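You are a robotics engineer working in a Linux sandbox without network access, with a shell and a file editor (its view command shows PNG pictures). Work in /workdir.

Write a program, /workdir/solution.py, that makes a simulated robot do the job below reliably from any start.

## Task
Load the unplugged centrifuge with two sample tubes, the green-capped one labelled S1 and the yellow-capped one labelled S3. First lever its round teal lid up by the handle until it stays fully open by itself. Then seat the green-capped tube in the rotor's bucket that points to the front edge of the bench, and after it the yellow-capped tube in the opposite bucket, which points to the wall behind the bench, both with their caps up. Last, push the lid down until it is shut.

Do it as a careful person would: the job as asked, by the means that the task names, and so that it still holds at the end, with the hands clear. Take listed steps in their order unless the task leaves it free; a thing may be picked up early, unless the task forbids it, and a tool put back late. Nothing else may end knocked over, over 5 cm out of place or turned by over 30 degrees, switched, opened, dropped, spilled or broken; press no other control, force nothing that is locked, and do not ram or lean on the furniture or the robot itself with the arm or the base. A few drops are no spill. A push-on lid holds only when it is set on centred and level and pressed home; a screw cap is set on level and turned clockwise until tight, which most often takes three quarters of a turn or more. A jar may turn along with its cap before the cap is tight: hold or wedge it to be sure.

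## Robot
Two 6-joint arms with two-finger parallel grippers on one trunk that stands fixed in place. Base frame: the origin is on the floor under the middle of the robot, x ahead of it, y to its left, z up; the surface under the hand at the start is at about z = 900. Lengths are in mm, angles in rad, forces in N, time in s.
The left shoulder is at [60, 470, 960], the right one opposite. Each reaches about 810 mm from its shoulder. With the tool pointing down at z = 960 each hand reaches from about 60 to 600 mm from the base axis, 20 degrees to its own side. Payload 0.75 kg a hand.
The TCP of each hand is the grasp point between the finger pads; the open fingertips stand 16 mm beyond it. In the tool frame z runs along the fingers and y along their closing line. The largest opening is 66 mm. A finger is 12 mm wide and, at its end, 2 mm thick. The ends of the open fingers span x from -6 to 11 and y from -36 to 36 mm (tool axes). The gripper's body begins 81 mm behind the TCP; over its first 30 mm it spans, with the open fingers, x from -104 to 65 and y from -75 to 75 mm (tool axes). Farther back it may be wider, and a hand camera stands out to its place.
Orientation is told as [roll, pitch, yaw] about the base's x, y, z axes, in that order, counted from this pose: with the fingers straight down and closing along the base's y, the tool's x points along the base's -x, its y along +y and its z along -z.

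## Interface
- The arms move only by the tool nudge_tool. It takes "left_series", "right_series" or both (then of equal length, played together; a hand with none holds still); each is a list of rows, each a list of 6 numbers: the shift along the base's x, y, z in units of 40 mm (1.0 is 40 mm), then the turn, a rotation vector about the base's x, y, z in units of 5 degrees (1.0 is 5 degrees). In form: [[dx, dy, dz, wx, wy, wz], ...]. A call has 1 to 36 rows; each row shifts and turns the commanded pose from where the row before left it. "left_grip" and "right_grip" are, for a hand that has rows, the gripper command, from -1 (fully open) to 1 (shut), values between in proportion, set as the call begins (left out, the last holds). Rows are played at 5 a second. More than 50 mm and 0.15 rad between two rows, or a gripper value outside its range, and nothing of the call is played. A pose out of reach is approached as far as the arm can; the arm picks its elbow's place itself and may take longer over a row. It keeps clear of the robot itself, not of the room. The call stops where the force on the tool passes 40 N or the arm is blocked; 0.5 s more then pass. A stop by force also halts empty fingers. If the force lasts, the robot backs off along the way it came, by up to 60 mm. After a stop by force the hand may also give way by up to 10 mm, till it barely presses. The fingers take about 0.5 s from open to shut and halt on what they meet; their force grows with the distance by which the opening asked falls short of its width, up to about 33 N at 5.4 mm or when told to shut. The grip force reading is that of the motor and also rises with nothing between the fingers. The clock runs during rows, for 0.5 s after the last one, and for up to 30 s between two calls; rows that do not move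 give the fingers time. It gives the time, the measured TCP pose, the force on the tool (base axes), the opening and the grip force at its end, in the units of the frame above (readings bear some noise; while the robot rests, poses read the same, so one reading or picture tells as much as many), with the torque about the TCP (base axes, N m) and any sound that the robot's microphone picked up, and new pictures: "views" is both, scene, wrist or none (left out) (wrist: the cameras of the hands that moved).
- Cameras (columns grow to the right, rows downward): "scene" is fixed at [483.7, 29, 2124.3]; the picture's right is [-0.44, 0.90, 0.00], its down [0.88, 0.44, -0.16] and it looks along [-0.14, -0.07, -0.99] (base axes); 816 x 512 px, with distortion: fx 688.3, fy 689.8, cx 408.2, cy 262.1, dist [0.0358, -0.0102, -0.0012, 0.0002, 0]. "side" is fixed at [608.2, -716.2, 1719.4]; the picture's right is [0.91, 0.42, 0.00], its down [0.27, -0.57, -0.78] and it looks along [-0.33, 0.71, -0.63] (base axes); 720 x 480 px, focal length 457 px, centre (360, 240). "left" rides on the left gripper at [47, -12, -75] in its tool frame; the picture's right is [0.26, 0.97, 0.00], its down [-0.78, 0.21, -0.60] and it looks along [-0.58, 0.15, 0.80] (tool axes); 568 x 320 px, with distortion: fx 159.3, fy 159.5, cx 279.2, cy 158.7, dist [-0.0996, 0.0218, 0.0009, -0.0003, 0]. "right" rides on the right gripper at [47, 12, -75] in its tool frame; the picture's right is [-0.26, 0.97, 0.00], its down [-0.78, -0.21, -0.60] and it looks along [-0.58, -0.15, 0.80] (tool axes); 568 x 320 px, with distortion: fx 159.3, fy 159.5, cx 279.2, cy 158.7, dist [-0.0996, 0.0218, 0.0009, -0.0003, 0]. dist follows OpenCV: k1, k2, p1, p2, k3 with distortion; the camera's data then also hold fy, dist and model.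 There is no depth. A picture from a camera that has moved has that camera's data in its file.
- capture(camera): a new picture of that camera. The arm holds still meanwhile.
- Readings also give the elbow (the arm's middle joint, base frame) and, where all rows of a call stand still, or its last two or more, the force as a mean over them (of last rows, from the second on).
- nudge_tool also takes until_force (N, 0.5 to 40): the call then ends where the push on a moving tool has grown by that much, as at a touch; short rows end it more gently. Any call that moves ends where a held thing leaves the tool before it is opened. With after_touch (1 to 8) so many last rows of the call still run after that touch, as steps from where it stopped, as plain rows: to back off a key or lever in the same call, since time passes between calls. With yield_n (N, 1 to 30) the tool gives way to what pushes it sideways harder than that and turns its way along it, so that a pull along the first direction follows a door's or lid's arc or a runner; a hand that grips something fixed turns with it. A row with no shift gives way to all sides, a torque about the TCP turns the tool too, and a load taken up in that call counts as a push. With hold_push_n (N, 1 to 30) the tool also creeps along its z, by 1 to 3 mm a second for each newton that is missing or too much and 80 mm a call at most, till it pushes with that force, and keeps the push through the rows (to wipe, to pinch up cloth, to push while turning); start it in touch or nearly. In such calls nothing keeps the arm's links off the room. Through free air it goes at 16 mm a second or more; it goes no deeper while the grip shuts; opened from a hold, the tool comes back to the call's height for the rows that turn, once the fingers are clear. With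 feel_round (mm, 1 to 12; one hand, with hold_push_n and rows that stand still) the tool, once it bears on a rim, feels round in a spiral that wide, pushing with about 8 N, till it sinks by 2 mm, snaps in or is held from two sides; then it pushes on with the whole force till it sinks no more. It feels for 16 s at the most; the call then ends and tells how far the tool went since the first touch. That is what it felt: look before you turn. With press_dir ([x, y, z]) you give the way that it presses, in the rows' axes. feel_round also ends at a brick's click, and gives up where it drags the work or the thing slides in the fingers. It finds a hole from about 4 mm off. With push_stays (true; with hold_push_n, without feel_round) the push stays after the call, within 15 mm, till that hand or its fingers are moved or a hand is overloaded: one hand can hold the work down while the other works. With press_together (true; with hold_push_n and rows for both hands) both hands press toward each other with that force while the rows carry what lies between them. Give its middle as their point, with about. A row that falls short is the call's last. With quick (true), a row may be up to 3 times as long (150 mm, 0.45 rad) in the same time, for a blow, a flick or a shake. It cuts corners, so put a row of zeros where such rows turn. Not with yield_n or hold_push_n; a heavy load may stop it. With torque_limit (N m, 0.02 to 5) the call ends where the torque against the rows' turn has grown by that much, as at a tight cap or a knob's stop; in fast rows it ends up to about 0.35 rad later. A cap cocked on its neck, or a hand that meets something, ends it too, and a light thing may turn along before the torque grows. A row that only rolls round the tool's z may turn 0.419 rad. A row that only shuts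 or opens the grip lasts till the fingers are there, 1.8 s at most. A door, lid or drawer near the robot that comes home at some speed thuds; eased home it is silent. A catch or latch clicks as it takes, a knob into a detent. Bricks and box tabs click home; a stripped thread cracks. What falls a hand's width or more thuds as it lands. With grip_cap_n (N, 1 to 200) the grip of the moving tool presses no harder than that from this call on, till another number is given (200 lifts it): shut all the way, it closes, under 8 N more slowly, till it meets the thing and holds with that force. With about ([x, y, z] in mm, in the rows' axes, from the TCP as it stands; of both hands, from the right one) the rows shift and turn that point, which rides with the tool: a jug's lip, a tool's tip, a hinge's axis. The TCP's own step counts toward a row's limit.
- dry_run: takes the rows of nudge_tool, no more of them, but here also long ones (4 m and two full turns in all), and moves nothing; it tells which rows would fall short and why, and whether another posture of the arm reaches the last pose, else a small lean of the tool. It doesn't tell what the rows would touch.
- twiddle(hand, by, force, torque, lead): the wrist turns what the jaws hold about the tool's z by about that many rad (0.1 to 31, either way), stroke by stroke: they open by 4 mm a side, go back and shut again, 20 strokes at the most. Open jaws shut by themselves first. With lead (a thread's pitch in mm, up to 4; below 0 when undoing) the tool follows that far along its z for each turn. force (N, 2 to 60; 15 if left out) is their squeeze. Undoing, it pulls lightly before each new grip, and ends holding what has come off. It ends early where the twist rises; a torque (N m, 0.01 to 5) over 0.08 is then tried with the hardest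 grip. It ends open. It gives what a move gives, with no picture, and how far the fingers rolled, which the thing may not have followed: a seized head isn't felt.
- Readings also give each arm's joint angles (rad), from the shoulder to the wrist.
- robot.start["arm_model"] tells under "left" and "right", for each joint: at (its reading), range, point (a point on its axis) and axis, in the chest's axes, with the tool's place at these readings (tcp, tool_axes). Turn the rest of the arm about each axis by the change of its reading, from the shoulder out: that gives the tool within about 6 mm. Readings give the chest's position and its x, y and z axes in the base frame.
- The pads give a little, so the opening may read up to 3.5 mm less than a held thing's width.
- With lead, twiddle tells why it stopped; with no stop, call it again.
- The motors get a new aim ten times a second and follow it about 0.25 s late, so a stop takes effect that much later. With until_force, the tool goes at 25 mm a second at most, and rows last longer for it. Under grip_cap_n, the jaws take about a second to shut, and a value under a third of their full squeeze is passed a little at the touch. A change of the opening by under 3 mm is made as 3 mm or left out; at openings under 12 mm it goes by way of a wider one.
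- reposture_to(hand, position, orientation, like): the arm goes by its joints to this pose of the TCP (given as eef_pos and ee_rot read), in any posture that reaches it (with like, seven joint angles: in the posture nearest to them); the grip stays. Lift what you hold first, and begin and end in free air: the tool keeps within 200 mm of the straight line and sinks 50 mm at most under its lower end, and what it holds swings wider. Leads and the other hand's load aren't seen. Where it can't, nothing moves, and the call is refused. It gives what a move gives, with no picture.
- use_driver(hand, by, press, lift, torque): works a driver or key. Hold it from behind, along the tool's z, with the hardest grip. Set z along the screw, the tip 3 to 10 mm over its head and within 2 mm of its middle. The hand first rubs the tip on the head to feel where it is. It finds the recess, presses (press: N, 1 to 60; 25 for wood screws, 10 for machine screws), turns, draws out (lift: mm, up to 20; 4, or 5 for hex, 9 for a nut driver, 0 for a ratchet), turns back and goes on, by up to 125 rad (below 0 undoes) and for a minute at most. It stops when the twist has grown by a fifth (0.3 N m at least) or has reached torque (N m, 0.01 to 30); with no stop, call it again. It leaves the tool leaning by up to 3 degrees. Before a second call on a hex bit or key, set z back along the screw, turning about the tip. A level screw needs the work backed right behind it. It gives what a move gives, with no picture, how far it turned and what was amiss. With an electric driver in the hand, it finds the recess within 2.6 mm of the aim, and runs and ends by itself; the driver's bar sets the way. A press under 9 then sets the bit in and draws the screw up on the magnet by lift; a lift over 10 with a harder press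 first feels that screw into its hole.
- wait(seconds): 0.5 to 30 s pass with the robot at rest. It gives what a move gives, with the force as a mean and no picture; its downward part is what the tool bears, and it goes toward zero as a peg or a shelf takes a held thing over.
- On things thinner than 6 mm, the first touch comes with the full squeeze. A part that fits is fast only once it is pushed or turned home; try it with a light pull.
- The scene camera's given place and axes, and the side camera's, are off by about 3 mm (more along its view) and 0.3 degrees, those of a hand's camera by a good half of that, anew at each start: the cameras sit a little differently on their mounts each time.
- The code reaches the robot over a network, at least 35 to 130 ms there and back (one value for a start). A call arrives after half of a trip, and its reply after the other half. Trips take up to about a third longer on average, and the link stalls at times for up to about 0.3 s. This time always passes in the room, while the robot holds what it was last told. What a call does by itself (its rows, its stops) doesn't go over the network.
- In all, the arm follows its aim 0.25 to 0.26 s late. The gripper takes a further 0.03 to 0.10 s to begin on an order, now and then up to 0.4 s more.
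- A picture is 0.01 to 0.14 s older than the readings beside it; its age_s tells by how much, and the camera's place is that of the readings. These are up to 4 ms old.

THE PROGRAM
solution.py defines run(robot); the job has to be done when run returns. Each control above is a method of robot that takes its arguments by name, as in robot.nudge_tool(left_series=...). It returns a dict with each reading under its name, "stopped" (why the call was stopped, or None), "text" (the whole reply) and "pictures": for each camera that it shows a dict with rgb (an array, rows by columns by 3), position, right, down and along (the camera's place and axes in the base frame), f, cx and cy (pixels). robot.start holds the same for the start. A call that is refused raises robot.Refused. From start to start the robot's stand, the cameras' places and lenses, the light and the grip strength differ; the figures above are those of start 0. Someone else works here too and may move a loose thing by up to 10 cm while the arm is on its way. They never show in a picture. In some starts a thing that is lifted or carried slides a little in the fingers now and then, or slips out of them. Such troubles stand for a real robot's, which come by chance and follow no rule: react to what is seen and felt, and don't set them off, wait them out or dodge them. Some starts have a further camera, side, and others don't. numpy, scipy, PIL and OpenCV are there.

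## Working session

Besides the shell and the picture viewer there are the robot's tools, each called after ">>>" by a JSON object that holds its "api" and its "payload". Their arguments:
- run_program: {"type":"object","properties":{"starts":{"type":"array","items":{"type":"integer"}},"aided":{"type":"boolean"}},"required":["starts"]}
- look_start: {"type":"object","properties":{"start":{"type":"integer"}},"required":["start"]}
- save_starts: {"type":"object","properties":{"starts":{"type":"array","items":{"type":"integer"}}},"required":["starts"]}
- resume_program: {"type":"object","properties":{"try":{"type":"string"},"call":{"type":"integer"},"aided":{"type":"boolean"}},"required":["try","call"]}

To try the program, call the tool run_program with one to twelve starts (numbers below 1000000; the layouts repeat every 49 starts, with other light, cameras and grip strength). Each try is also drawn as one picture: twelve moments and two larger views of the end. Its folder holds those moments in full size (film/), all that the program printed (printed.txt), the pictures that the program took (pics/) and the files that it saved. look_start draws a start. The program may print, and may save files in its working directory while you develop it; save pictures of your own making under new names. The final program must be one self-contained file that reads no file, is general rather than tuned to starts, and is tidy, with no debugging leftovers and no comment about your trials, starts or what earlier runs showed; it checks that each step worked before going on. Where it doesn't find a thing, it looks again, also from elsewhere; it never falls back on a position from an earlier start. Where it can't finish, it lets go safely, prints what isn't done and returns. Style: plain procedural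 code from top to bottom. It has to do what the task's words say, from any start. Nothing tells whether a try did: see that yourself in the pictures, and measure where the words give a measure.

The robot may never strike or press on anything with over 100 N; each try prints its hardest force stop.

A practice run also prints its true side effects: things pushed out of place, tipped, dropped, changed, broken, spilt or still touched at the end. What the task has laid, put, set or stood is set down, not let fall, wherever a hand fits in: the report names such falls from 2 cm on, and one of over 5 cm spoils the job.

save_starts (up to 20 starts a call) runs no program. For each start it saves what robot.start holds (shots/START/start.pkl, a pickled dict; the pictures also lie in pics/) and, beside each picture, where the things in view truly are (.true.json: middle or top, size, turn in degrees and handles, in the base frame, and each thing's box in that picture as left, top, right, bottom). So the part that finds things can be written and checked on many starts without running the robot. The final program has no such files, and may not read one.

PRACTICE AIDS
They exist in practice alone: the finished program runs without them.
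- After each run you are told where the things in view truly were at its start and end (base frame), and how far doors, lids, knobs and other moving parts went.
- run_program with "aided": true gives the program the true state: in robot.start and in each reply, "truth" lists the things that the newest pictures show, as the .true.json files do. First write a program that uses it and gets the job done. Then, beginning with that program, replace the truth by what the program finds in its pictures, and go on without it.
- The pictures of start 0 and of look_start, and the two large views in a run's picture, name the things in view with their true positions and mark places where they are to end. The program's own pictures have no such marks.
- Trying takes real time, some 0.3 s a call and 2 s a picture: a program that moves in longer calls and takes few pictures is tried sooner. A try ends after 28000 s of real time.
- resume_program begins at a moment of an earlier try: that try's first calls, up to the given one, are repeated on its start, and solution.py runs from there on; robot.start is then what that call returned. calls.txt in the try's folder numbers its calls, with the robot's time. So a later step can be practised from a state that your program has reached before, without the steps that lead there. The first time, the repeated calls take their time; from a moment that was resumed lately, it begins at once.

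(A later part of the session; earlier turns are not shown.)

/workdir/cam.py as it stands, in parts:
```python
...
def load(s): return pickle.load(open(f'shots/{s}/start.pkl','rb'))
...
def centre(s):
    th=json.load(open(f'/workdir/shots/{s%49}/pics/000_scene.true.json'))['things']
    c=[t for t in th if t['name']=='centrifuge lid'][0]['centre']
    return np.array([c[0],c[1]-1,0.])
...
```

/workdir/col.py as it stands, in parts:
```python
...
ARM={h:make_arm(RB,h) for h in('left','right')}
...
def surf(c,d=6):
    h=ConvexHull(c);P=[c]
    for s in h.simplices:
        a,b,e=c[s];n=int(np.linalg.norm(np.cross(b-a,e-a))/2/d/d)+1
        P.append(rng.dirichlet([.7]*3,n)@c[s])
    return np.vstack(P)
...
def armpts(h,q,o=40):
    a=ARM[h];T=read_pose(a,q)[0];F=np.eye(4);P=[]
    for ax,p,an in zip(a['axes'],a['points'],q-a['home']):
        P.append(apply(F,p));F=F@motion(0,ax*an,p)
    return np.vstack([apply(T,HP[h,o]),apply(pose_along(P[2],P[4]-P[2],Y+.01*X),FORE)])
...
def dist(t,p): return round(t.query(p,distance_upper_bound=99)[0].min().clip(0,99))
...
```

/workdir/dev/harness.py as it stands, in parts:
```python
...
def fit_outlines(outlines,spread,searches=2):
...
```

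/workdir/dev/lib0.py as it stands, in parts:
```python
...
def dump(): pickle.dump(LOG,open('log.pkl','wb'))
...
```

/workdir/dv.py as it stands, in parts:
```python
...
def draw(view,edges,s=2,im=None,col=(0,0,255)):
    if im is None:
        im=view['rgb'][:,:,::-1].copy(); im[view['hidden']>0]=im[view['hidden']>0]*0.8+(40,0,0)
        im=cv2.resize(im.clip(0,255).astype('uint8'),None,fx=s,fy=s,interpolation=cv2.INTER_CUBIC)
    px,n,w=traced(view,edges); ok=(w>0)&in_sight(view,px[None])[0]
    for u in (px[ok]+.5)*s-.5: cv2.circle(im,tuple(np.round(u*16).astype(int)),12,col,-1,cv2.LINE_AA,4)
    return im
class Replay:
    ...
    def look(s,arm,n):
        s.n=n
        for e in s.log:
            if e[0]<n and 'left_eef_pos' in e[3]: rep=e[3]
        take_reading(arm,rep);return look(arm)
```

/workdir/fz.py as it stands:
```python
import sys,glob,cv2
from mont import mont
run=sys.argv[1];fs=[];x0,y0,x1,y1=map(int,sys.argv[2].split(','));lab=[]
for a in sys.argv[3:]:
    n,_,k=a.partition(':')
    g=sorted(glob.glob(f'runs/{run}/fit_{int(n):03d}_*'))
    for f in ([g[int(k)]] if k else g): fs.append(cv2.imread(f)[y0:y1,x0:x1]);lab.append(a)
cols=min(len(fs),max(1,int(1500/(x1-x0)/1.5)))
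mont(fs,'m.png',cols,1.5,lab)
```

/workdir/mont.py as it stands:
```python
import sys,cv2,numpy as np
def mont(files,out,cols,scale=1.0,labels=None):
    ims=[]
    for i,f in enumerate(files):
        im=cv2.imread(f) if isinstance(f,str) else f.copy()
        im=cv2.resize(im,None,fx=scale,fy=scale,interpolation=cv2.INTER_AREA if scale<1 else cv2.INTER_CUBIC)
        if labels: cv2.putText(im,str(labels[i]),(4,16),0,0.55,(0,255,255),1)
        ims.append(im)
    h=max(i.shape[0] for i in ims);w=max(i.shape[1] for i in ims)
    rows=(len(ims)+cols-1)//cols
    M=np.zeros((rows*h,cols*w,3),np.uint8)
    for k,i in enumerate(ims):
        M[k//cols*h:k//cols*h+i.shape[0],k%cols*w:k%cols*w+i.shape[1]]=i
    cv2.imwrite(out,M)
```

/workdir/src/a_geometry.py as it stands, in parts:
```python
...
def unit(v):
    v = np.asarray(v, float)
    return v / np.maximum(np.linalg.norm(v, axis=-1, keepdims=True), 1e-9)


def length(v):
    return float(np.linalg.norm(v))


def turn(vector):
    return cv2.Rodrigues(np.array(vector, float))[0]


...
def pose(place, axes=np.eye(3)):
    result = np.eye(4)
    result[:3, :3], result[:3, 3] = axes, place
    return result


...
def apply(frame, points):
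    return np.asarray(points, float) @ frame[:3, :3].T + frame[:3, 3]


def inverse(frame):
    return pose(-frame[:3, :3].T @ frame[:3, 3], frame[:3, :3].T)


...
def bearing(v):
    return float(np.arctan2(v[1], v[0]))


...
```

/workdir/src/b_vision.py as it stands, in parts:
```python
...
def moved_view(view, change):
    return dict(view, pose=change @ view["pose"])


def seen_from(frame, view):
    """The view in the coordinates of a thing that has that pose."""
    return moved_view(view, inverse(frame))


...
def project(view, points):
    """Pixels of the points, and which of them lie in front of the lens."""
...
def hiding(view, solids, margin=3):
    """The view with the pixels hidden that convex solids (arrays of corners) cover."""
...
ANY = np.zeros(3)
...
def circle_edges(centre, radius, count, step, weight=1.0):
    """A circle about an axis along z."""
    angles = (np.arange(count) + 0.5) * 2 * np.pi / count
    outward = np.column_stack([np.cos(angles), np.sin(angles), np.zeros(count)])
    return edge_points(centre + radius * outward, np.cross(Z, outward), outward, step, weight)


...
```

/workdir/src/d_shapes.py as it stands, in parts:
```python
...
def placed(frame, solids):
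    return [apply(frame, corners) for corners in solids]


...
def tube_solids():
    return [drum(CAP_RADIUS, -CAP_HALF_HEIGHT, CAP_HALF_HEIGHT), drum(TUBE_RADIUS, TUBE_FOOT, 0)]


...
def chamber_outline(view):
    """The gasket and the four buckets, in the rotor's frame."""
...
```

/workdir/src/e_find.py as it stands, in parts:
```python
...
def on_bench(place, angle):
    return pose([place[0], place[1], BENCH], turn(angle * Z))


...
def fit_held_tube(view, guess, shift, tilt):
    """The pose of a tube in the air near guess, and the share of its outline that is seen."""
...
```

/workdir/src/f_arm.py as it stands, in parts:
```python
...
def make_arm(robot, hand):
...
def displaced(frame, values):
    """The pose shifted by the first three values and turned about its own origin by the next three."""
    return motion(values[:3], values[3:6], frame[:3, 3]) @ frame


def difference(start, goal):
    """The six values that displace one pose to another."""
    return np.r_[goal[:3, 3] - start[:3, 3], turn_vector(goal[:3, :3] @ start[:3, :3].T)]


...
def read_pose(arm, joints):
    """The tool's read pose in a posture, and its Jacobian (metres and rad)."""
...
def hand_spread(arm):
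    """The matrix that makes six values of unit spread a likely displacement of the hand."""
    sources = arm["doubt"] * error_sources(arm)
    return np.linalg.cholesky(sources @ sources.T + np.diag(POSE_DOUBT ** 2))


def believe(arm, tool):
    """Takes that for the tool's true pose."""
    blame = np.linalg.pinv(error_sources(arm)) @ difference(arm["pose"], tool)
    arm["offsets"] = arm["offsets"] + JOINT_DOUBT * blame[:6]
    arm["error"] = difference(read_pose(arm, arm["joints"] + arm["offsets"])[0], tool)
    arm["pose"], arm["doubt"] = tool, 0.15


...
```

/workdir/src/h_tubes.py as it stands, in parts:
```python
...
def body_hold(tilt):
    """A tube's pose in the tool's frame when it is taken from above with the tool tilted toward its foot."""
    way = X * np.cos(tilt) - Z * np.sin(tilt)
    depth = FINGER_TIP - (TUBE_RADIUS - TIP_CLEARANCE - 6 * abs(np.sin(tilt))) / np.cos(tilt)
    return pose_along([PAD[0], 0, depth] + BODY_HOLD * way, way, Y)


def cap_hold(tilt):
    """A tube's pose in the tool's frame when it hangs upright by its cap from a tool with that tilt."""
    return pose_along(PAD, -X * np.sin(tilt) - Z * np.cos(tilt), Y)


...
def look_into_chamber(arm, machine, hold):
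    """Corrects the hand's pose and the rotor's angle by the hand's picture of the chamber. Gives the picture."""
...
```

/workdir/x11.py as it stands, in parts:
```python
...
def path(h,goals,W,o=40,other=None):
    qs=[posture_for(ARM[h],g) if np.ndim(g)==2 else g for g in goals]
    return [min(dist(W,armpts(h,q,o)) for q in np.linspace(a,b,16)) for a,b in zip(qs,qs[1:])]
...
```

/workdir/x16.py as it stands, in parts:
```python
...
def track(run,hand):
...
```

View /workdir/m.png

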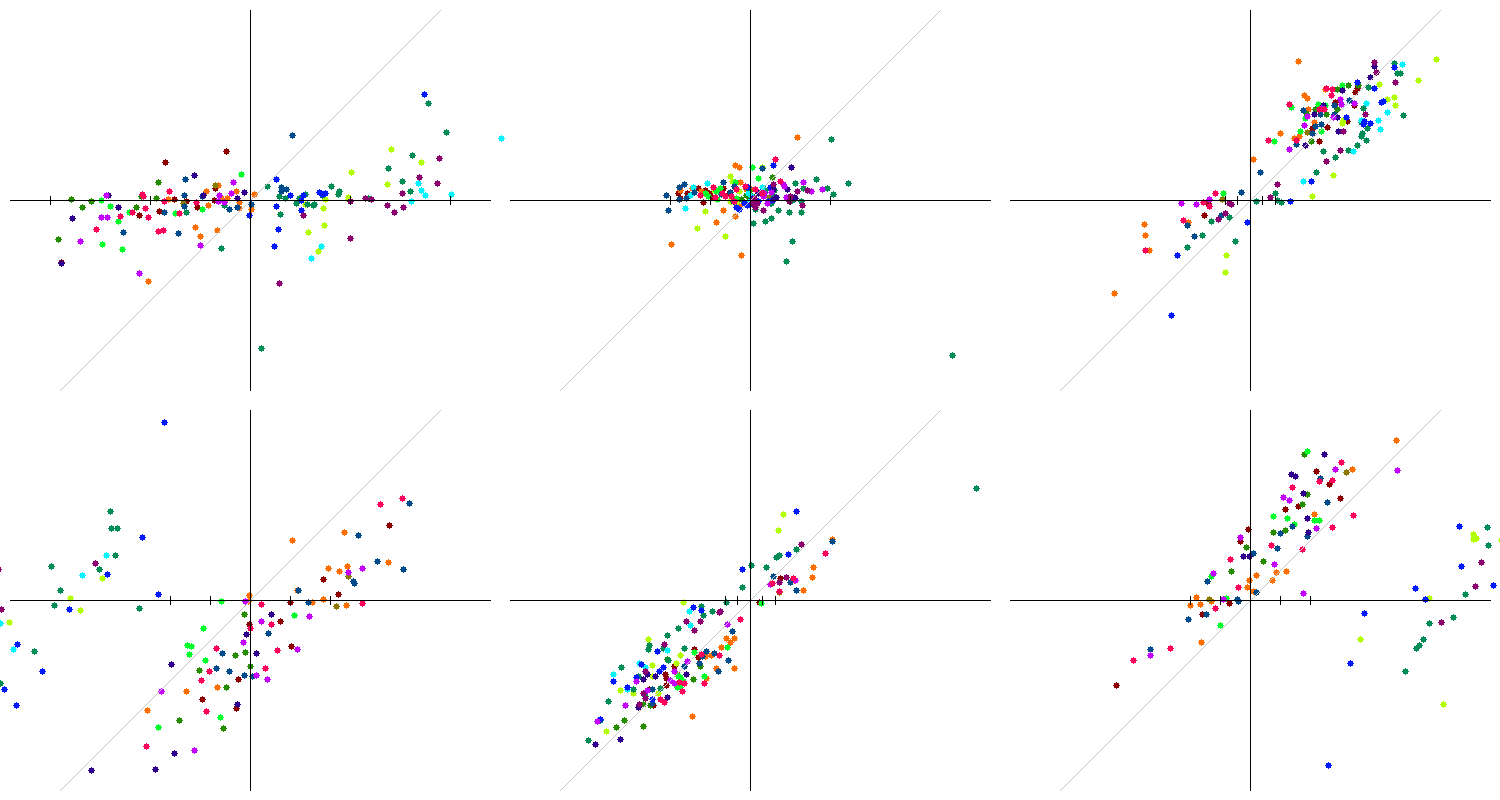

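```bash
cd /workdir && python - <<'E'
import pickle,numpy as np
np.set_printoptions(precision=0,suppress=True,linewidth=200,sign=' ',floatmode='fixed')
D=pickle.load(open('track.pkl','rb'))
f=lambda v:' '.join('%4.0f'%(x*1e3) for x in v)
for run,lo,hi in(('018_start1',128,156),('019_start4',50,135)):
  T=D[run]
  for a,b in zip(T,T[1:]):
    if lo<b['n']<hi and b['pos'][2]<1125: print(b['n'],b['rows'],'dA',f(b['A']-a['A']),'| draw',f(b['raw']-a['raw']),'| A-raw',f(b['A']-b['raw']),np.array(b['F']))
E
```

```text
129 9 dA   -8   97  -68   91  148  -74 | draw   -4   89  -53   82  136  -61 | A-raw   -3   -4  -16    7   12   -9 [-19.  11.  -6.]
130 3 dA    0   -0   -7    1   10   -6 | draw    0    1   -1    0    3    0 | A-raw   -3   -5  -22    8   19  -15 [-23.  15.  -9.]
131 3 dA    0   -0   -8    1    9   -5 | draw   -2    2  -14    9   16  -18 | A-raw   -1   -7  -16    0   11   -3 [-18.  12.  -8.]
133 4 dA   -3    0   48  -14  -41   28 | draw   -3   -7   56  -14  -45   23 | A-raw   -1   -0  -24   -0   15    2 [-1.  1.  4.]
135 4 dA   -1    0   -6   11   -2    3 | draw   -2    4   -4    9   -2    5 | A-raw   -0   -4  -26    2   15   -0 [-6.  3.  0.]
137 3 dA    0    0  -22    2   15   -7 | draw    0    8  -43    7   28   -7 | A-raw   -0  -12   -5   -3    2   -0 [-24.  16. -10.]
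139 4 dA   -0    0   29   -2  -17    2 | draw   -2   -1   33  -11  -19    5 | A-raw    2  -11   -9    6    4   -3 [-20.  13.  -6.]
141 3 dA    0   -0  -27    3   16   -5 | draw    0    3  -20    4   10   -2 | A-raw    2  -14  -16    5   10   -7 [-19.  13.  -9.]
143 4 dA   -0   -0    3    5    2   -1 | draw    0    0   -8    3    7    0 | A-raw    1  -14   -5    7    5   -8 [-11.   7.  -3.]
145 4 dA   -1   -0   46   -2  -27    9 | draw    0   -5   47    2  -31    2 | A-raw    1   -9   -6    3    9   -1 [ 7. -4.  7.]
147 4 dA   -1   -0   37  -13  -28   13 | draw    0   -4   42  -12  -28   16 | A-raw   -1   -5  -11    3    9   -4 [-0.  0.  4.]
149 4 dA   -0   -0   38   -4  -32   10 | draw    0    4   24    0  -23    5 | A-raw   -1   -9    3   -1    1    0 [-2.  1.  5.]
151 6 dA    0   -0    0   -0   -0    0 | draw    0    0   11    0   -9    0 | A-raw   -1   -9   -8   -1   10    0 [ 4. -4.  7.]
152 3 dA    1   -0  -46    9   33  -13 | draw    0    3  -32    2   25   -5 | A-raw   -0  -12  -23    6   18   -7 [-14.   9.  -7.]
153 3 dA    1    0  -49   11   34  -16 | draw    0    9  -71   14   47  -21 | A-raw    0  -21   -1    3    5   -3 [-20.  14.  -9.]
154 3 dA    0    0  -30    5   21  -11 | draw    0    5  -37   12   26  -17 | A-raw    1  -26    6   -4   -1    3 [ 4. -3.  4.]
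62 9 dA  -64  110   28  186   25 -104 | draw  -67   79   21  194   21 -105 | A-raw   -4    2   -7    3    8   -7 [-3.  3. -1.]
64 4 dA   -1    0   46  -24  -50   19 | draw   -1    0   34  -21  -31   18 | A-raw   -4    2    4   -1  -11   -7 [-1. -1.  6.]
66 4 dA   -1    0   48  -11  -51   16 | draw    1    1   53  -19  -56   21 | A-raw   -6    1   -1    8   -6  -12 [-1. -1.  6.]
68 4 dA   -2    0   41  -11  -41   22 | draw   -1    0   43  -14  -44   21 | A-raw   -6    1   -3   10   -2  -12 [ 2. -3.  5.]
70 4 dA   -1    0   29  -12  -36   23 | draw   -4    0   23   -4  -31   14 | A-raw   -4    1    3    2   -7   -3 [-0. -2.  7.]
72 6 dA    0    0   -0   -0    0    0 | draw    2    2    2   -2    0    3 | A-raw   -6   -1    1    4   -7   -6 [-1.  2. -1.]
73 3 dA    2   -0  -54   23   56  -26 | draw    0    0  -32   13   42  -10 | A-raw   -3   -1  -21   14    7  -22 [-4.  8. -7.]
74 3 dA    3   -0  -56   22   56  -32 | draw    2    0  -59   26   56  -42 | A-raw   -2   -1  -18   10    7  -12 [-6.  9. -8.]
75 3 dA    1   -0  -38    7   41  -14 | draw    1    0  -35   12   33  -16 | A-raw   -2   -1  -21    5   14  -10 [-5.  7. -8.]
114 10 dA  -36   94   -8  128   85  -70 | draw  -42   94  -12  137   84  -73 | A-raw   -1    5  -17    5   12  -10 [-12.  10.  -6.]
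115 3 dA    1    0   18    0  -10   -6 | draw    0    0    9    0   -5   -9 | A-raw   -0    5   -7    5    7   -7 [-4.  3.  2.]
117 4 dA    1    0   36   -6  -33    8 | draw    0    2   33   -6  -28    7 | A-raw    0    3   -5    6    2   -5 [ 2. -1.  7.]
119 4 dA    0    0   38   -5  -37    8 | draw    0    0   36   -3  -40    9 | A-raw    1    3   -3    4    4   -6 [ 1. -2.  6.]
121 4 dA   -2    0   43  -14  -49   17 | draw    0    4   28   -7  -30   11 | A-raw   -1   -1   12   -3  -14    0 [-0. -1.  7.]
123 4 dA   -0    0   40  -10  -41   14 | draw    2    1   49  -23  -57   24 | A-raw   -3   -2    4   10    2  -10 [ 6. -6. 11.]
125 6 dA    0    0    0   -0    0    0 | draw    0   -1    2    2    0    2 | A-raw   -3   -1    2    8    2  -12 [ 0.  1. -1.]
126 3 dA    1   -0  -53   15   52  -17 | draw    0    0  -31   17   43  -21 | A-raw   -2   -1  -20    5   11   -9 [-11.   8.  -7.]
127 3 dA    1   -0  -54    6   45  -13 | draw    0    1  -51    7   40  -16 | A-raw   -1   -2  -23    4   16   -5 [-8.  6. -7.]
128 3 dA    1   -0  -44    9   46  -12 | draw    0    0  -45    7   47  -10 | A-raw    1   -3  -23    6   15   -7 [-9.  9. -8.]
```

```bash
cd /workdir && cat > x18.py <<'E'
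from dv import *
import re
# collect left-camera frames with a held tube, first frames after each handover
out=[]
for d in sorted(glob.glob('runs/01[89]_*')):
    run=os.path.basename(d);R=Replay(run);L=make_arm(R,'left')
    txt=open(d+'/printed.txt').read()
    grips=[int(n) for n in re.findall(r'\[(\d+)\] gripped l',txt)];feet=[(int(n),float(z)) for n,z in re.findall(r'\[(\d+)\] foot \[[^\]]*?([-\d.]+) *\] seen',txt)]
    for gi,g in enumerate(grips):
        v=R.look(L,g+3)
        hold,share=max((fit_held_tube(v,cap_hold(np.radians(t)),2,.08) for t in(38,46,54)),key=lambda e:e[1])
        fr=[(n,z) for n,z in feet if g<n<(grips+[999])[gi+1]]
        out.append(dict(run=run,n=g+3,hold=hold,frames=fr))
        print(run,g+3,round(share,2),hold[:3,3].round(1),np.degrees(np.arctan2(-hold[0,2],-hold[2,2])).round(1),np.degrees(hold[1,2]).round(1),len(fr))
pickle.dump(out,open('held.pkl','wb'))
E
python x18.py; cat > x19.py <<'E'
from dv import *
H=pickle.load(open('held.pkl','rb'));ims=[]
for h in [H[i] for i in(0,1,5,8,12,17)]:
    R=Replay(h['run']);L=make_arm(R,'left');v=seen_from(h['hold'],R.look(L,h['frames'][0][0]))
    v['hidden']=v['hidden']*0
    e=np.vstack([circle_edges(z*Z,r,24,ANY) for z,r in((-61.5,7.2),(-52,7),(-22,8))])
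    im=draw(v,e,6);c=(project(v,-25*Z)[0][0]*6).astype(int)
    ims.append(im[max(c[1]-400,0):c[1]+450,c[0]-130:c[0]+130])
mont(ims,'m.png',6)
E
python x19.py
```

```text
018_start0 52 0.68 [ 4.   0.2 10.7] 37.8 0.6 8
018_start0 111 0.59 [ 2.1  0.  10.6] 38.0 -0.1 6
018_start1 61 0.78 [3.1 0.3 9.4] 37.6 0.4 8
018_start1 124 0.7 [ 2.7 -0.   9.1] 52.4 0.3 11
019_start10 56 0.66 [ 2.6 -0.1  9.4] 38.1 -0.0 27
019_start11 52 0.72 [3.7 0.4 8.5] 38.0 0.7 9
019_start11 117 0.64 [3.8 0.2 8.1] 52.5 0.0 7
019_start13 58 0.62 [ 2.8 -0.   9. ] 38.5 -0.5 6
019_start13 111 0.57 [ 3.5 -0.1  9.7] 37.9 -0.1 6
019_start19 57 0.68 [2.5 0.3 9. ] 38.1 0.7 6
019_start19 112 0.64 [ 1.9 -0.4  9.2] 53.5 -1.2 7
019_start2 61 0.74 [ 3.7  0.2 10. ] 38.0 -0.6 6
019_start2 115 0.67 [ 3.1 -0.2  9.2] 50.2 -0.1 24
019_start20 61 0.72 [3.9 0.2 8.7] 38.6 0.8 6
019_start20 124 0.65 [ 2.7 -0.4  9.1] 49.0 -0.8 30
019_start20 250 0.65 [ 3.2 -0.2  8.7] 52.4 0.4 6
019_start3 58 0.63 [2.5 0.3 9.8] 37.5 -0.3 6
019_start3 112 0.64 [ 3.1  0.3 10. ] 37.7 0.4 30
019_start3 231 0.67 [ 3.4  0.  10.7] 38.0 0.7 9
019_start36 57 0.71 [2.6 0.2 9.4] 38.8 0.4 9
019_start36 123 0.68 [2.9 0.1 9.1] 53.3 -0.1 9
019_start4 57 0.65 [2.2 0.1 9.4] 38.4 -0.4 6
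019_start4 109 0.68 [3.6 0.1 9.9] 38.7 0.3 6
019_start7 60 0.76 [ 3.7  0.  10.5] 37.4 0.6 6
019_start7 115 0.69 [3.7 0.2 9. ] 38.2 0.4 9
019_start8 61 0.72 [4.  0.3 9.9] 38.7 0.7 7
019_start8 120 0.63 [3.5 0.  9.5] 52.9 -0.3 10
019_start9 58 0.67 [ 0.9 -0.1  9.4] 39.0 0.3 10
019_start9 126 0.66 [ 3.2 -0.2  9.8] 39.0 -0.3 7
```

View /workdir/m.png

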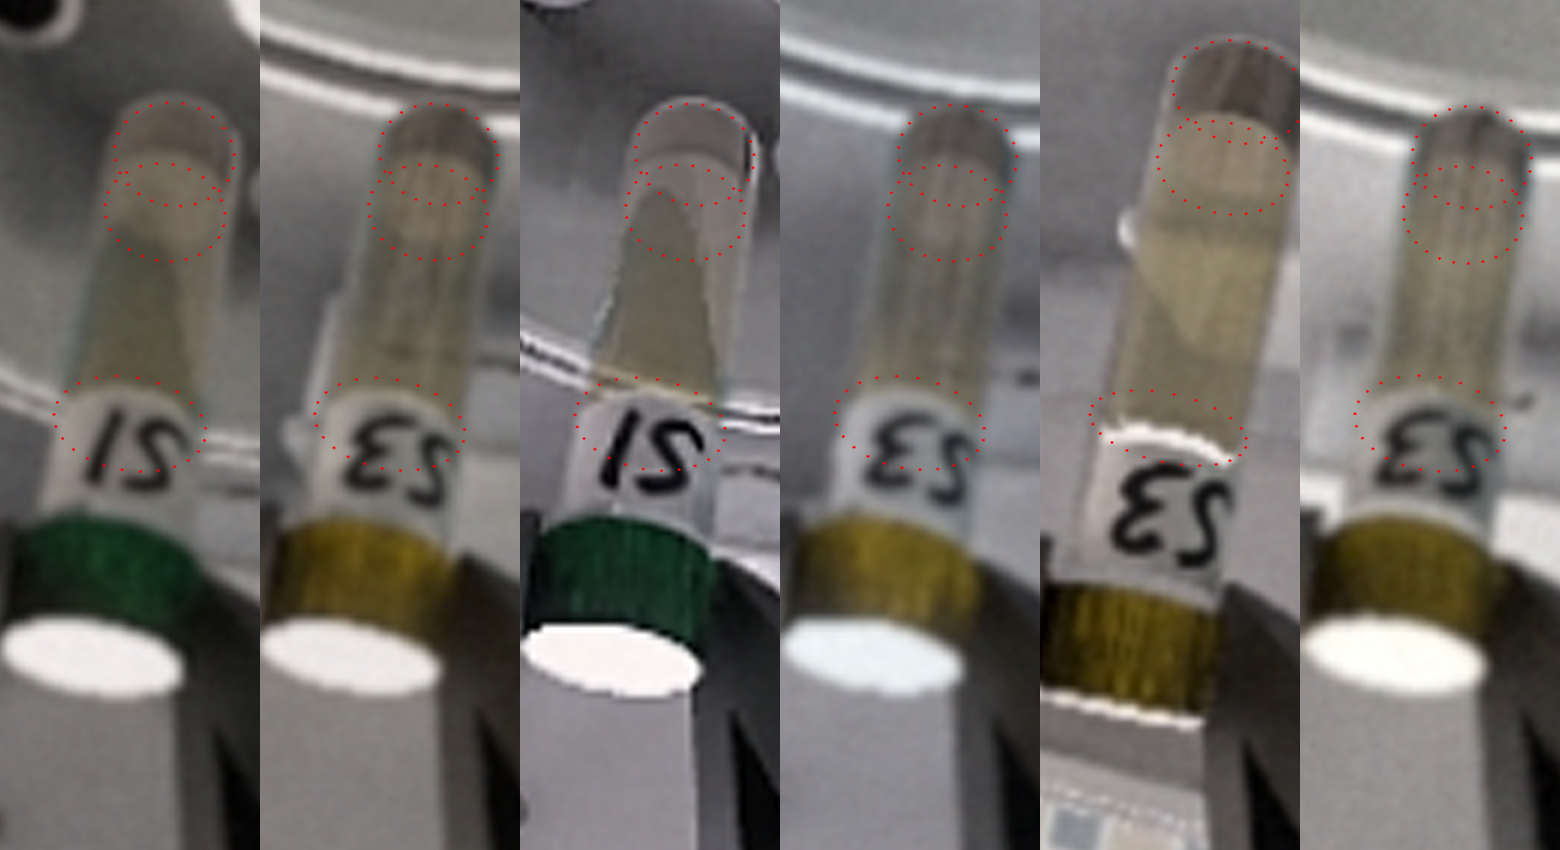

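```bash
cd /workdir && cat > x20.py <<'E'
from dv import *
import re
H=pickle.load(open('held.pkl','rb'))
for h in H:
    R=Replay(h['run']);L=make_arm(R,'left');txt=open(R.d+'printed.txt').read()
    s=int(h['run'].split('start')[1]);C=np.array(centre(s),float)[:2]
    v=R.look(L,h['n']);h['first']=dict(v,rgb=v['rgb'].astype(np.uint8));h['data']=[]
    for n,z in h['frames'][:9]:
        m=re.search(r'fit\[%d\][^\n]*\n *believe[^\n]*offsets \[([^\]]*)\]'%n,txt)
        if not m: continue
        L['offsets']=np.radians([float(x) for x in m.group(1).split()]);L['error']=np.zeros(6);L['doubt']=.3
        tr=[e[3]['truth'] for e in R.log if e[0]==n][0]
        ang=[t['now'] for e in R.log if e[0]<=n for t in e[3].get('truth',[]) if t['name']=='centrifuge rotor'][-1]
        M={'rotor':on_bench(C,np.radians(ang))}
        R.look(L,n);v=look_into_chamber(L,M,h['hold'])
        if v is None: continue
        L['doubt']=.3;M={'rotor':on_bench(C,np.radians(ang))};look_into_chamber(L,M,h['hold'])
        cap=apply(L['pose'],h['hold'][:3,3])
        get=lambda nm:min((np.array(t['centre']) for t in tr if t['name']==nm),key=lambda c:length(c-cap))
        h['data'].append(dict(n=n,z=z,view=dict(v,rgb=v['rgb'].astype(np.uint8)),pose=L['pose'],cap=get('tube cap'),mid=get('sample tube'),C=C,ang=ang,dang=np.degrees(bearing(M['rotor'][:3,0]))-ang))
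    T=[d['pose']@h['hold'] for d in h['data']]
    ec=np.array([t[:3,3]-d['cap'] for t,d in zip(T,h['data'])]);em=np.array([apply(t,-29*Z)-d['mid'] for t,d in zip(T,h['data'])])
    print(h['run'],h['n'],'cap',ec[1:].mean(0).round(1),'mid',em[1:].mean(0).round(1),'sd',ec[1:].std(0).round(1),'dang',np.round([d['dang'] for d in h['data']],1))
pickle.dump(H,open('held2.pkl','wb'))
E
python x20.py | tr -s ' '
```

```text
018_start0 52 cap [-0.2 -0.5 0.1] mid [ 0.3 -0.5 1.1] sd [0.3 0.3 0.3] dang [0. 0.3 0.4 0.4 0.4 0.4 0.3 0.2]
018_start0 111 cap [-2. 0.8 0.9] mid [-0.9 0.2 1.7] sd [1.6 0.2 0.6] dang [ 0. 0.3 0.4 -0.2 -0.6 0.5]
018_start1 61 cap [-0.2 0.6 0.2] mid [0.1 0.4 1.2] sd [0.2 0.4 0.2] dang [-0.4 -0.4 -0.3 -0.4 -0.5 -0.5 -0.3 -0.3]
018_start1 124 cap [-0.5 0. 0.2] mid [ 0.9 -0.2 0.9] sd [2.5 0.5 0.4] dang [ 0. -0.6 -0.5 0.1 -0.4 -0.3 -0.5 -0.9 0.3]
019_start10 56 cap [-0.7 0.4 0.9] mid [ 4.4 -0.7 1.2] sd [0.2 0.2 0.3] dang [-0.9 -0.6 -0.6 -0.6 -0.5 -0.4 -0.5 -0.5 -0.5]
019_start11 52 cap [-0.1 -0.1 -0. ] mid [ 0.2 -0.5 0.8] sd [0.3 0.3 0.2] dang [-0.2 0. -0. 0. -0.1 -0.1 -0.1 -0.2 -0. ]
019_start11 117 cap [-3.8 0.7 0.3] mid [-2.4 0.2 1.1] sd [2.7 0.6 0.1] dang [-0. 0.4 0.4 0.3 0.3 0.3]
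019_start13 58 cap [-1.8 -0.3 0.8] mid [-0.9 -0.4 1.8] sd [0.2 0.2 0.2] dang [0.2 0.5 0.6 0. 1.1 1. ]
019_start13 111 cap [-1.1 0.3 0.6] mid [-0.4 0.6 1.2] sd [0.9 0.4 0.2] dang [ 0. 0.3 0.4 -0. 0.2 0.5]
019_start19 57 cap [ 0.1 -1.1 -0.1] mid [ 0.4 -1.1 0.5] sd [0.2 0.3 0.3] dang [0.9 1.1 1.1 1.1 1.1 1.1]
019_start19 112 cap [-2.8 -0. 1.4] mid [-1.7 0.3 1.6] sd [1.5 0.6 1.6] dang [-0. 0.5 0.4 0.2 0.2 -0.6 -0.2]
019_start2 61 cap [ 0.3 -1. -0. ] mid [-0. -0.7 0.8] sd [0.3 0.3 0.3] dang [0.5 0.6 0.6 0.6 0.5 0.7]
019_start2 115 cap [-2.4 -2.8 -1.6] mid [ 0.5 -3.2 -0.8] sd [0.3 3. 0.3] dang [-0. -0.4 -0.5 -0.5 -1.4 -0.6 -1.5 0.8 0.4]
019_start20 61 cap [ 0.1 -0.2 0. ] mid [ 0.3 -0.2 0.8] sd [0.2 0.2 0.2] dang [-0.2 -0.1 -0. -0.2 -0.1 0.1]
019_start20 124 cap [-6.5 -2.4 -1.3] mid [-2.3 -2.9 -0.5] sd [3.3 3.1 0.6] dang [-0. -0.4 0.3 0. -0.5 0.5 -0.4 -0.5 -0.4]
019_start20 250 cap [-8.1 -6. 1.2] mid [-6.7 -5.9 2. ] sd [3.9 3.3 0.6] dang [-0. -0.1 0.9 0.7 -0.1]
019_start3 58 cap [-1.5 1.1 0.7] mid [-0.6 0.8 1.5] sd [0.3 0.2 0.4] dang [-0.9 -0.7 -0.6 -0.5 -0.6 -0.8]
019_start3 112 cap [-1.4 -0.4 0.5] mid [-0.2 -0.6 1.3] sd [0.3 0.4 0.3] dang [ 0. -0.4 -0.4 -0.6 -0.5 -0.2 -0.5 -0.6 -0.3]
019_start3 231 cap [-3.9 -0.6 1.2] mid [-2.7 -0.9 2. ] sd [2.3 1.2 0.3] dang [ 0. -0.4 -0.4 -0.8 -0.3 -0.4 -0.6 -0.3 2.7]
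019_start36 57 cap [-0. -1.3 -0.1] mid [-0. -1.2 0.9] sd [0.2 0.2 0.3] dang [0.8 0.9 0.9 0.9 0.8 0.8 0.7 0.8 1.2]
019_start36 123 cap [-3.3 0.2 0.6] mid [-2. -0. 1.3] sd [0.9 0.5 0.3] dang [ 0. 0. 0.2 0.2 -0.2 -0. -0.5 0. ]
019_start4 57 cap [-0.3 -0.7 0.1] mid [-0.1 -0.5 0.9] sd [0.3 0.3 0.5] dang [0.3 0.6 0.6 0.3 0.6 0.6]
019_start4 109 cap [-0.5 0.5 0.3] mid [0. 0.5 1.3] sd [2. 0.7 0.6] dang [ 0. 0.2 0.3 -0.4 0.3 -0.3]
019_start7 60 cap [-0.7 -0.2 0. ] mid [-0.1 -0.4 1. ] sd [0.3 0.2 0.1] dang [0.1 0.1 0.2 0.1 0.2 0.3]
019_start7 115 cap [ 0.4 0.2 -0.1] mid [0.4 0.1 0.7] sd [1.3 0.6 0.4] dang [ 0. 0.1 -0.1 -0.3 -0.2 -0.2 0.1 0.1 -0. ]
019_start8 61 cap [ 0.3 -0.3 -0.2] mid [ 0.5 -0.3 0.7] sd [0.3 0.2 0.3] dang [-0.2 -0.1 -0.1 -0.1 -0.3 0. -0.2]
019_start8 120 cap [-1.4 -0.2 0.5] mid [-0. -0.1 1.1] sd [2.1 0.7 0.3] dang [-0. -0.1 -0.2 -0.4 -0.4 -0.5 -0.5 -0.1 0.7]
019_start9 58 cap [ 0.2 -0.2 0. ] mid [ 0.5 -0.1 1. ] sd [0.2 0.2 0.3] dang [-0.1 0. 0.1 0.1 0.1 0.1 0.1 -0. 0. ]
019_start9 126 cap [-0.9 0.4 0.2] mid [-0.4 0.3 1. ] sd [1.2 0.3 0.4] dang [0. 0.1 0.5 0.4 0. 0.1 0.6]
```

```bash
cd /workdir && cat > x21.py <<'E'
from dv import *
import re
H=pickle.load(open('held2.pkl','rb'))
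def chamber(arm,M,hold,view,spread,rot=0.03,searches=1):
    clear=hiding(view,placed(hold,tube_solids()),2)
    def state(v): return displaced(arm["pose"],spread@v[:6]),M["rotor"]@pose(0,turn(v[6]*Z))
    def outlines(v):
        tool,rotor=state(v);return [chamber_outline(seen_from(rotor,moved_view(clear,tool)))]
    fit=fit_outlines(outlines,[1]*6+[rot],searches)
    tool,M["rotor"]=state(fit["values"]);d=difference(arm['pose'],tool);believe(arm,tool);return d,fit
last=None
for h in H:
    if h['run']!=last:
        R=Replay(h['run']);L=make_arm(R,'left');txt=open(R.d+'printed.txt').read()
        m=re.search(r'fit\[%d\][^\n]*\n *believe[^\n]*offsets \[([^\]]*)\]'%h['data'][0]['n'],txt)
        L['offsets']=np.radians([float(x) for x in m.group(1).split()]);L['doubt']=.4
    else: L.update(keep)
    M={'rotor':on_bench(h['data'][0]['C'],np.radians(h['data'][0]['ang']+(dang if h['run']==last else 0)))};E=[];ds=[]
    for i,d in enumerate(h['data']):
        v=R.look(L,d['n'])
        if i==0 and h['run']==last: continue
        dd,f=chamber(L,M,h['hold'],v,hand_spread(L) if i==0 else np.diag(np.repeat([2,.003] if i==1 else [.4,.001],3)),searches=3 if i<2 else 1)
        ds.append(dd);d['pose2']=on_bench(d['C'],np.radians(d['ang']))@inverse(M['rotor'])@L['pose'];T=d['pose2']@h['hold']
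        if i: E.append(np.r_[T[:3,3]-d['cap'],apply(T,-61.5*Z)-(d['cap']+unit(d['mid']-d['cap'])*61.5)])
    if h['run']!=last: keep=dict(L);dang=np.degrees(bearing(M['rotor'][:3,0]))-d['ang'];ds.pop(0)
    last=h['run'];E=np.array(E)
    print(h['run'][4:],h['n'],'cap',E[:,:3].mean(0).round(1),'sd',E[:,:3].std(0).round(1),'foot',E[:3,3:].mean(0).round(1),'first',ds[0][:3].round(1),np.degrees(ds[0][3:]).round(1))
pickle.dump(H,open('held3.pkl','wb'))
E
python x21.py | tr -s ' '
```

```text
start0 52 cap [-0.2 -0.2 0. ] sd [0.3 0.3 0.3] foot [ 0.9 -0.6 0.1] first [1.3 0.1 0.7] [-0.2 0.2 -0. ]
start0 111 cap [-1.2 0.2 0.8] sd [0.1 0.2 0.3] foot [ 0.4 -0.9 1. ] first [-0.1 -0.2 0.8] [ 0. -0.2 0. ]
start1 61 cap [-0.2 0.1 0.1] sd [0.3 0.4 0.2] foot [ 1.1 -0.5 0.2] first [ 1.1 0.7 -1. ] [-0.1 -0. 0. ]
start1 124 cap [-1.9 0.3 0.4] sd [0.3 0.3 0.3] foot [1. 0. 0.2] first [-1.8 1.4 0.2] [ 0.1 -0. -0. ]
start10 56 cap [-0.7 -0.1 0.9] sd [0.2 0.2 0.3] foot [ 7.1 -1.9 0.3] first [ 0.6 -0.1 0.4] [ 0.2 0.2 -0. ]
start11 52 cap [-0.1 -0.2 -0.1] sd [0.3 0.3 0.2] foot [ 0.5 -1.2 -0. ] first [0.3 0.6 0.4] [0. 0.1 0. ]
start11 117 cap [-1.8 -0.2 0.2] sd [0.4 0.3 0.2] foot [ 0.6 -0.9 0.3] first [-0.4 -2.6 -0.2] [-0.1 -0.1 0. ]
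start13 58 cap [-1.9 0.2 0.8] sd [0.3 0.5 0.2] foot [ 0.3 -0.2 0.8] first [1.2 0.3 0.8] [-0.2 0.2 0. ]
start13 111 cap [-1.2 -0.4 0.6] sd [0.4 0.2 0.3] foot [0.4 0.1 0.8] first [-0.2 -1.2 1.3] [-0. -0.1 0. ]
start19 57 cap [ 0.1 -0.2 -0.1] sd [0.2 0.3 0.3] foot [ 1. -0. -0.2] first [ 0.5 -0.6 0.6] [-0.3 0.2 -0. ]
start19 112 cap [-1.5 -0.1 0.6] sd [0.4 0.4 0.3] foot [0.2 0.6 0.5] first [ 0.4 1.9 -0.1] [ 0.1 -0.2 -0. ]
start2 61 cap [ 0.3 -0.5 -0.1] sd [0.3 0.2 0.3] foot [ 0.2 -0. -0.1] first [ 1. 0.3 -0.3] [-0.4 0.1 0. ]
start2 115 cap [-2.3 0.5 -1.6] sd [0.3 1. 0.3] foot [ 3.3 -1.1 -1.6] first [-0.4 3.4 0.9] [ 0.2 -0.2 -0. ]
start20 61 cap [ 0.1 -0.5 0. ] sd [0.2 0.3 0.3] foot [ 0.7 -0.2 -0.1] first [ 0.3 -0.3 0.4] [ 0. 0.2 -0. ]
start20 124 cap [-3.8 0.3 -1.6] sd [0.4 0.3 0.3] foot [ 3.4 -0.5 -1.9] first [-0.3 -1.2 0.2] [-0. -0.2 0. ]
start20 250 cap [-1.8 0.1 0.5] sd [0.2 0.4 0.3] foot [ 0.5 -0.9 0.3] first [-0.1 -1.2 -0.2] [-0. -0.1 0. ]
start3 58 cap [-1.5 0.5 0.7] sd [0.3 0.3 0.4] foot [0.5 0.5 0.7] first [1.1 0.3 0.2] [-0. 0.2 0. ]
start3 112 cap [-1. -0.1 0.4] sd [0.4 0.4 0.3] foot [-0.3 0. 0.6] first [-0.5 -2. 0.2] [-0. -0.1 0. ]
start3 231 cap [-1.6 0. 0.7] sd [0.3 0.4 0.3] foot [ 0.4 -0.1 0.6] first [-0.6 -1.8 0.3] [-0. -0.1 0. ]
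start36 57 cap [-0. -0.6 -0.1] sd [0.2 0.2 0.2] foot [-0.3 -0.6 -0.3] first [ 0.5 -0.3 0.1] [-0.3 0.2 -0. ]
start36 123 cap [-1.6 0.3 0.4] sd [0.2 0.3 0.2] foot [ 1. -0.4 0.2] first [0.6 3. 0.3] [ 0.2 -0.2 -0. ]
start4 57 cap [-0.3 -0.2 0.1] sd [0.3 0.4 0.6] foot [ 0.6 0. -0.2] first [ 0.4 -0.5 0.6] [-0.2 0.2 -0. ]
start4 109 cap [-0.7 -0. 0.3] sd [0.2 0.2 0.3] foot [0.2 0.4 0.4] first [-0.6 0.3 0.1] [ 0. -0.1 -0. ]
start7 60 cap [-0.7 -0.1 0. ] sd [0.3 0.3 0.1] foot [ 0.5 -0.6 0. ] first [ 0.8 -0.1 -0.2] [-0.1 0.1 -0. ]
start7 115 cap [ 0.5 0.1 -0.2] sd [0.3 0.4 0.3] foot [0.6 0. 0. ] first [0.3 0.2 0.4] [-0. -0.1 0. ]
start8 61 cap [ 0.3 -0.6 -0.2] sd [0.3 0.3 0.3] foot [ 1.2 -0.1 -0.2] first [ 0.4 0.7 -0. ] [0. 0.1 0. ]
start8 120 cap [-1.7 0.3 0.5] sd [0.3 1. 0.2] foot [1.7 1.5 0.4] first [-0.5 -1.5 -0. ] [-0.1 -0. 0. ]
start9 58 cap [ 0.2 -0.2 0. ] sd [0.2 0.2 0.3] foot [0.6 0.2 0.2] first [ 0.6 -0.6 0.9] [ 0.1 0.2 -0. ]
start9 126 cap [-0.2 -0.1 0.1] sd [0.4 0.4 0.2] foot [ 0.6 -0.1 -0.1] first [-1.2 -2.9 0.6] [-0.1 -0. 0. ]
```

```bash
cd /workdir && cat > x22.py <<'E'
from col import *
from x16 import track
H=pickle.load(open('held.pkl','rb'));DL=pickle.load(open('track.pkl','rb'));last=None
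TP=np.vstack([surf(s,2) for s in tube_solids()])
for h in H:
    if h['run']!=last: TR={e['n']:e for e in track(h['run'],'right')};last=h['run'];R=Replay(last)
    ql=[e for e in DL[h['run']] if e['n']==h['n']-3][0]['Q'];g=h['n']-3
    q0,q1,q2=TR[g+1]['Q'],TR[g+2]['Q'],TR[g+4]['Q']
    r=ARM['right'];tl=read_pose(ARM['left'],ql)[0]@h['hold'];r0=read_pose(r,q0)[0]
    tilt=np.arcsin(-(inverse(r0)@tl)[2,2]);tube=r0@body_hold(tilt)
    W=cKDTree(apply(tube,TP))
    tt=lambda n:[(t['centre'],t['tilt']) for t in R.log[n][3].get('truth',[]) if t['name']=='sample tube' and t['centre'][2]>1050]
    print(h['run'][4:],g,round(np.degrees(tilt)),[dist(W,armpts('right',q)) for q in np.linspace(q0,q1,4)],min(dist(W,armpts('right',q)) for q in np.linspace(q1,q2,30)),[R.log[n][3]['left_finger_gap'] for n in(g,g+1,g+2,g+4,g+5,g+6)])
E
python x22.py; python fz.py 019_start2 480,20,700,330 109 115 119:1; cp m.png a.png; python fz.py 019_start20 480,20,700,330 119 124 128:1; python -c "
from mont import mont;mont(['a.png','m.png'],'m.png',1)"
```

```text
start0 49 14 [12, 14, 26, 44] 44 [18.4, 18.4, 18.4, 18.4, 18.4, 18.4]
start0 108 14 [12, 14, 27, 45] 45 [17.9, 17.9, 17.9, 17.9, 17.9, 17.9]
start1 58 25 [12, 15, 30, 48] 48 [17.8, 17.8, 17.8, 17.8, 17.8, 17.8]
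start1 121 11 [12, 14, 26, 43] 43 [17.8, 17.8, 17.8, 18.1, 17.8, 17.8]
start10 53 8 [12, 13, 24, 41] 41 [18.2, 18.2, 18.2, 18.2, 18.2, 18.2]
start11 49 9 [12, 14, 26, 44] 44 [18.2, 18.2, 18.2, 18.2, 18.2, 18.2]
start11 114 9 [12, 14, 26, 43] 43 [17.9, 17.9, 17.9, 17.9, 17.9, 17.9]
start13 55 10 [12, 14, 24, 41] 41 [18.3, 18.3, 18.3, 18.3, 18.3, 18.3]
start13 108 9 [12, 14, 25, 41] 41 [18.0, 18.0, 18.0, 18.0, 18.0, 18.0]
start19 54 28 [12, 16, 32, 50] 50 [17.7, 17.7, 17.7, 17.7, 17.7, 17.7]
start19 109 11 [12, 14, 26, 43] 43 [18.0, 18.0, 18.0, 18.0, 18.0, 18.0]
start2 58 10 [12, 13, 26, 44] 44 [17.7, 17.7, 17.7, 17.7, 17.7, 17.7]
start2 112 10 [12, 13, 25, 41] 41 [18.0, 18.0, 18.0, 18.0, 18.0, 17.7]
start20 58 12 [12, 15, 27, 44] 44 [17.9, 17.9, 17.9, 17.9, 17.9, 17.9]
start20 121 7 [12, 14, 25, 42] 42 [17.9, 17.9, 17.9, 17.9, 17.9, 17.9]
start20 247 10 [12, 14, 26, 43] 43 [18.2, 18.2, 18.2, 18.2, 18.2, 18.2]
start3 55 9 [12, 11, 24, 41] 41 [18.3, 18.3, 18.3, 18.3, 18.3, 18.3]
start3 109 10 [12, 13, 26, 44] 44 [18.3, 18.3, 18.3, 18.3, 18.3, 18.3]
start3 228 9 [12, 13, 26, 43] 43 [17.8, 17.8, 17.8, 17.8, 17.8, 17.8]
start36 54 12 [12, 15, 27, 44] 44 [17.8, 17.8, 17.8, 17.8, 17.8, 17.8]
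start36 120 11 [12, 14, 27, 44] 44 [17.8, 17.8, 17.8, 17.8, 17.8, 17.7]
start4 54 13 [12, 15, 28, 45] 45 [17.9, 17.9, 17.9, 17.9, 17.9, 17.9]
start4 106 13 [12, 15, 26, 42] 42 [17.9, 17.9, 17.9, 17.9, 17.9, 17.9]
start7 57 3 [12, 15, 27, 44] 44 [17.8, 17.8, 17.8, 17.8, 17.8, 17.8]
start7 112 13 [12, 14, 25, 42] 42 [18.0, 18.0, 18.0, 18.0, 18.0, 18.0]
start8 58 13 [12, 15, 28, 45] 45 [17.8, 17.8, 17.8, 17.8, 17.8, 17.8]
start8 117 11 [12, 15, 27, 44] 44 [17.8, 17.8, 17.8, 17.8, 17.8, 17.8]
start9 55 11 [12, 13, 25, 42] 42 [18.2, 18.2, 18.2, 18.2, 18.2, 18.2]
start9 123 12 [12, 14, 26, 43] 43 [17.9, 17.9, 17.9, 17.9, 17.9, 17.9]
```

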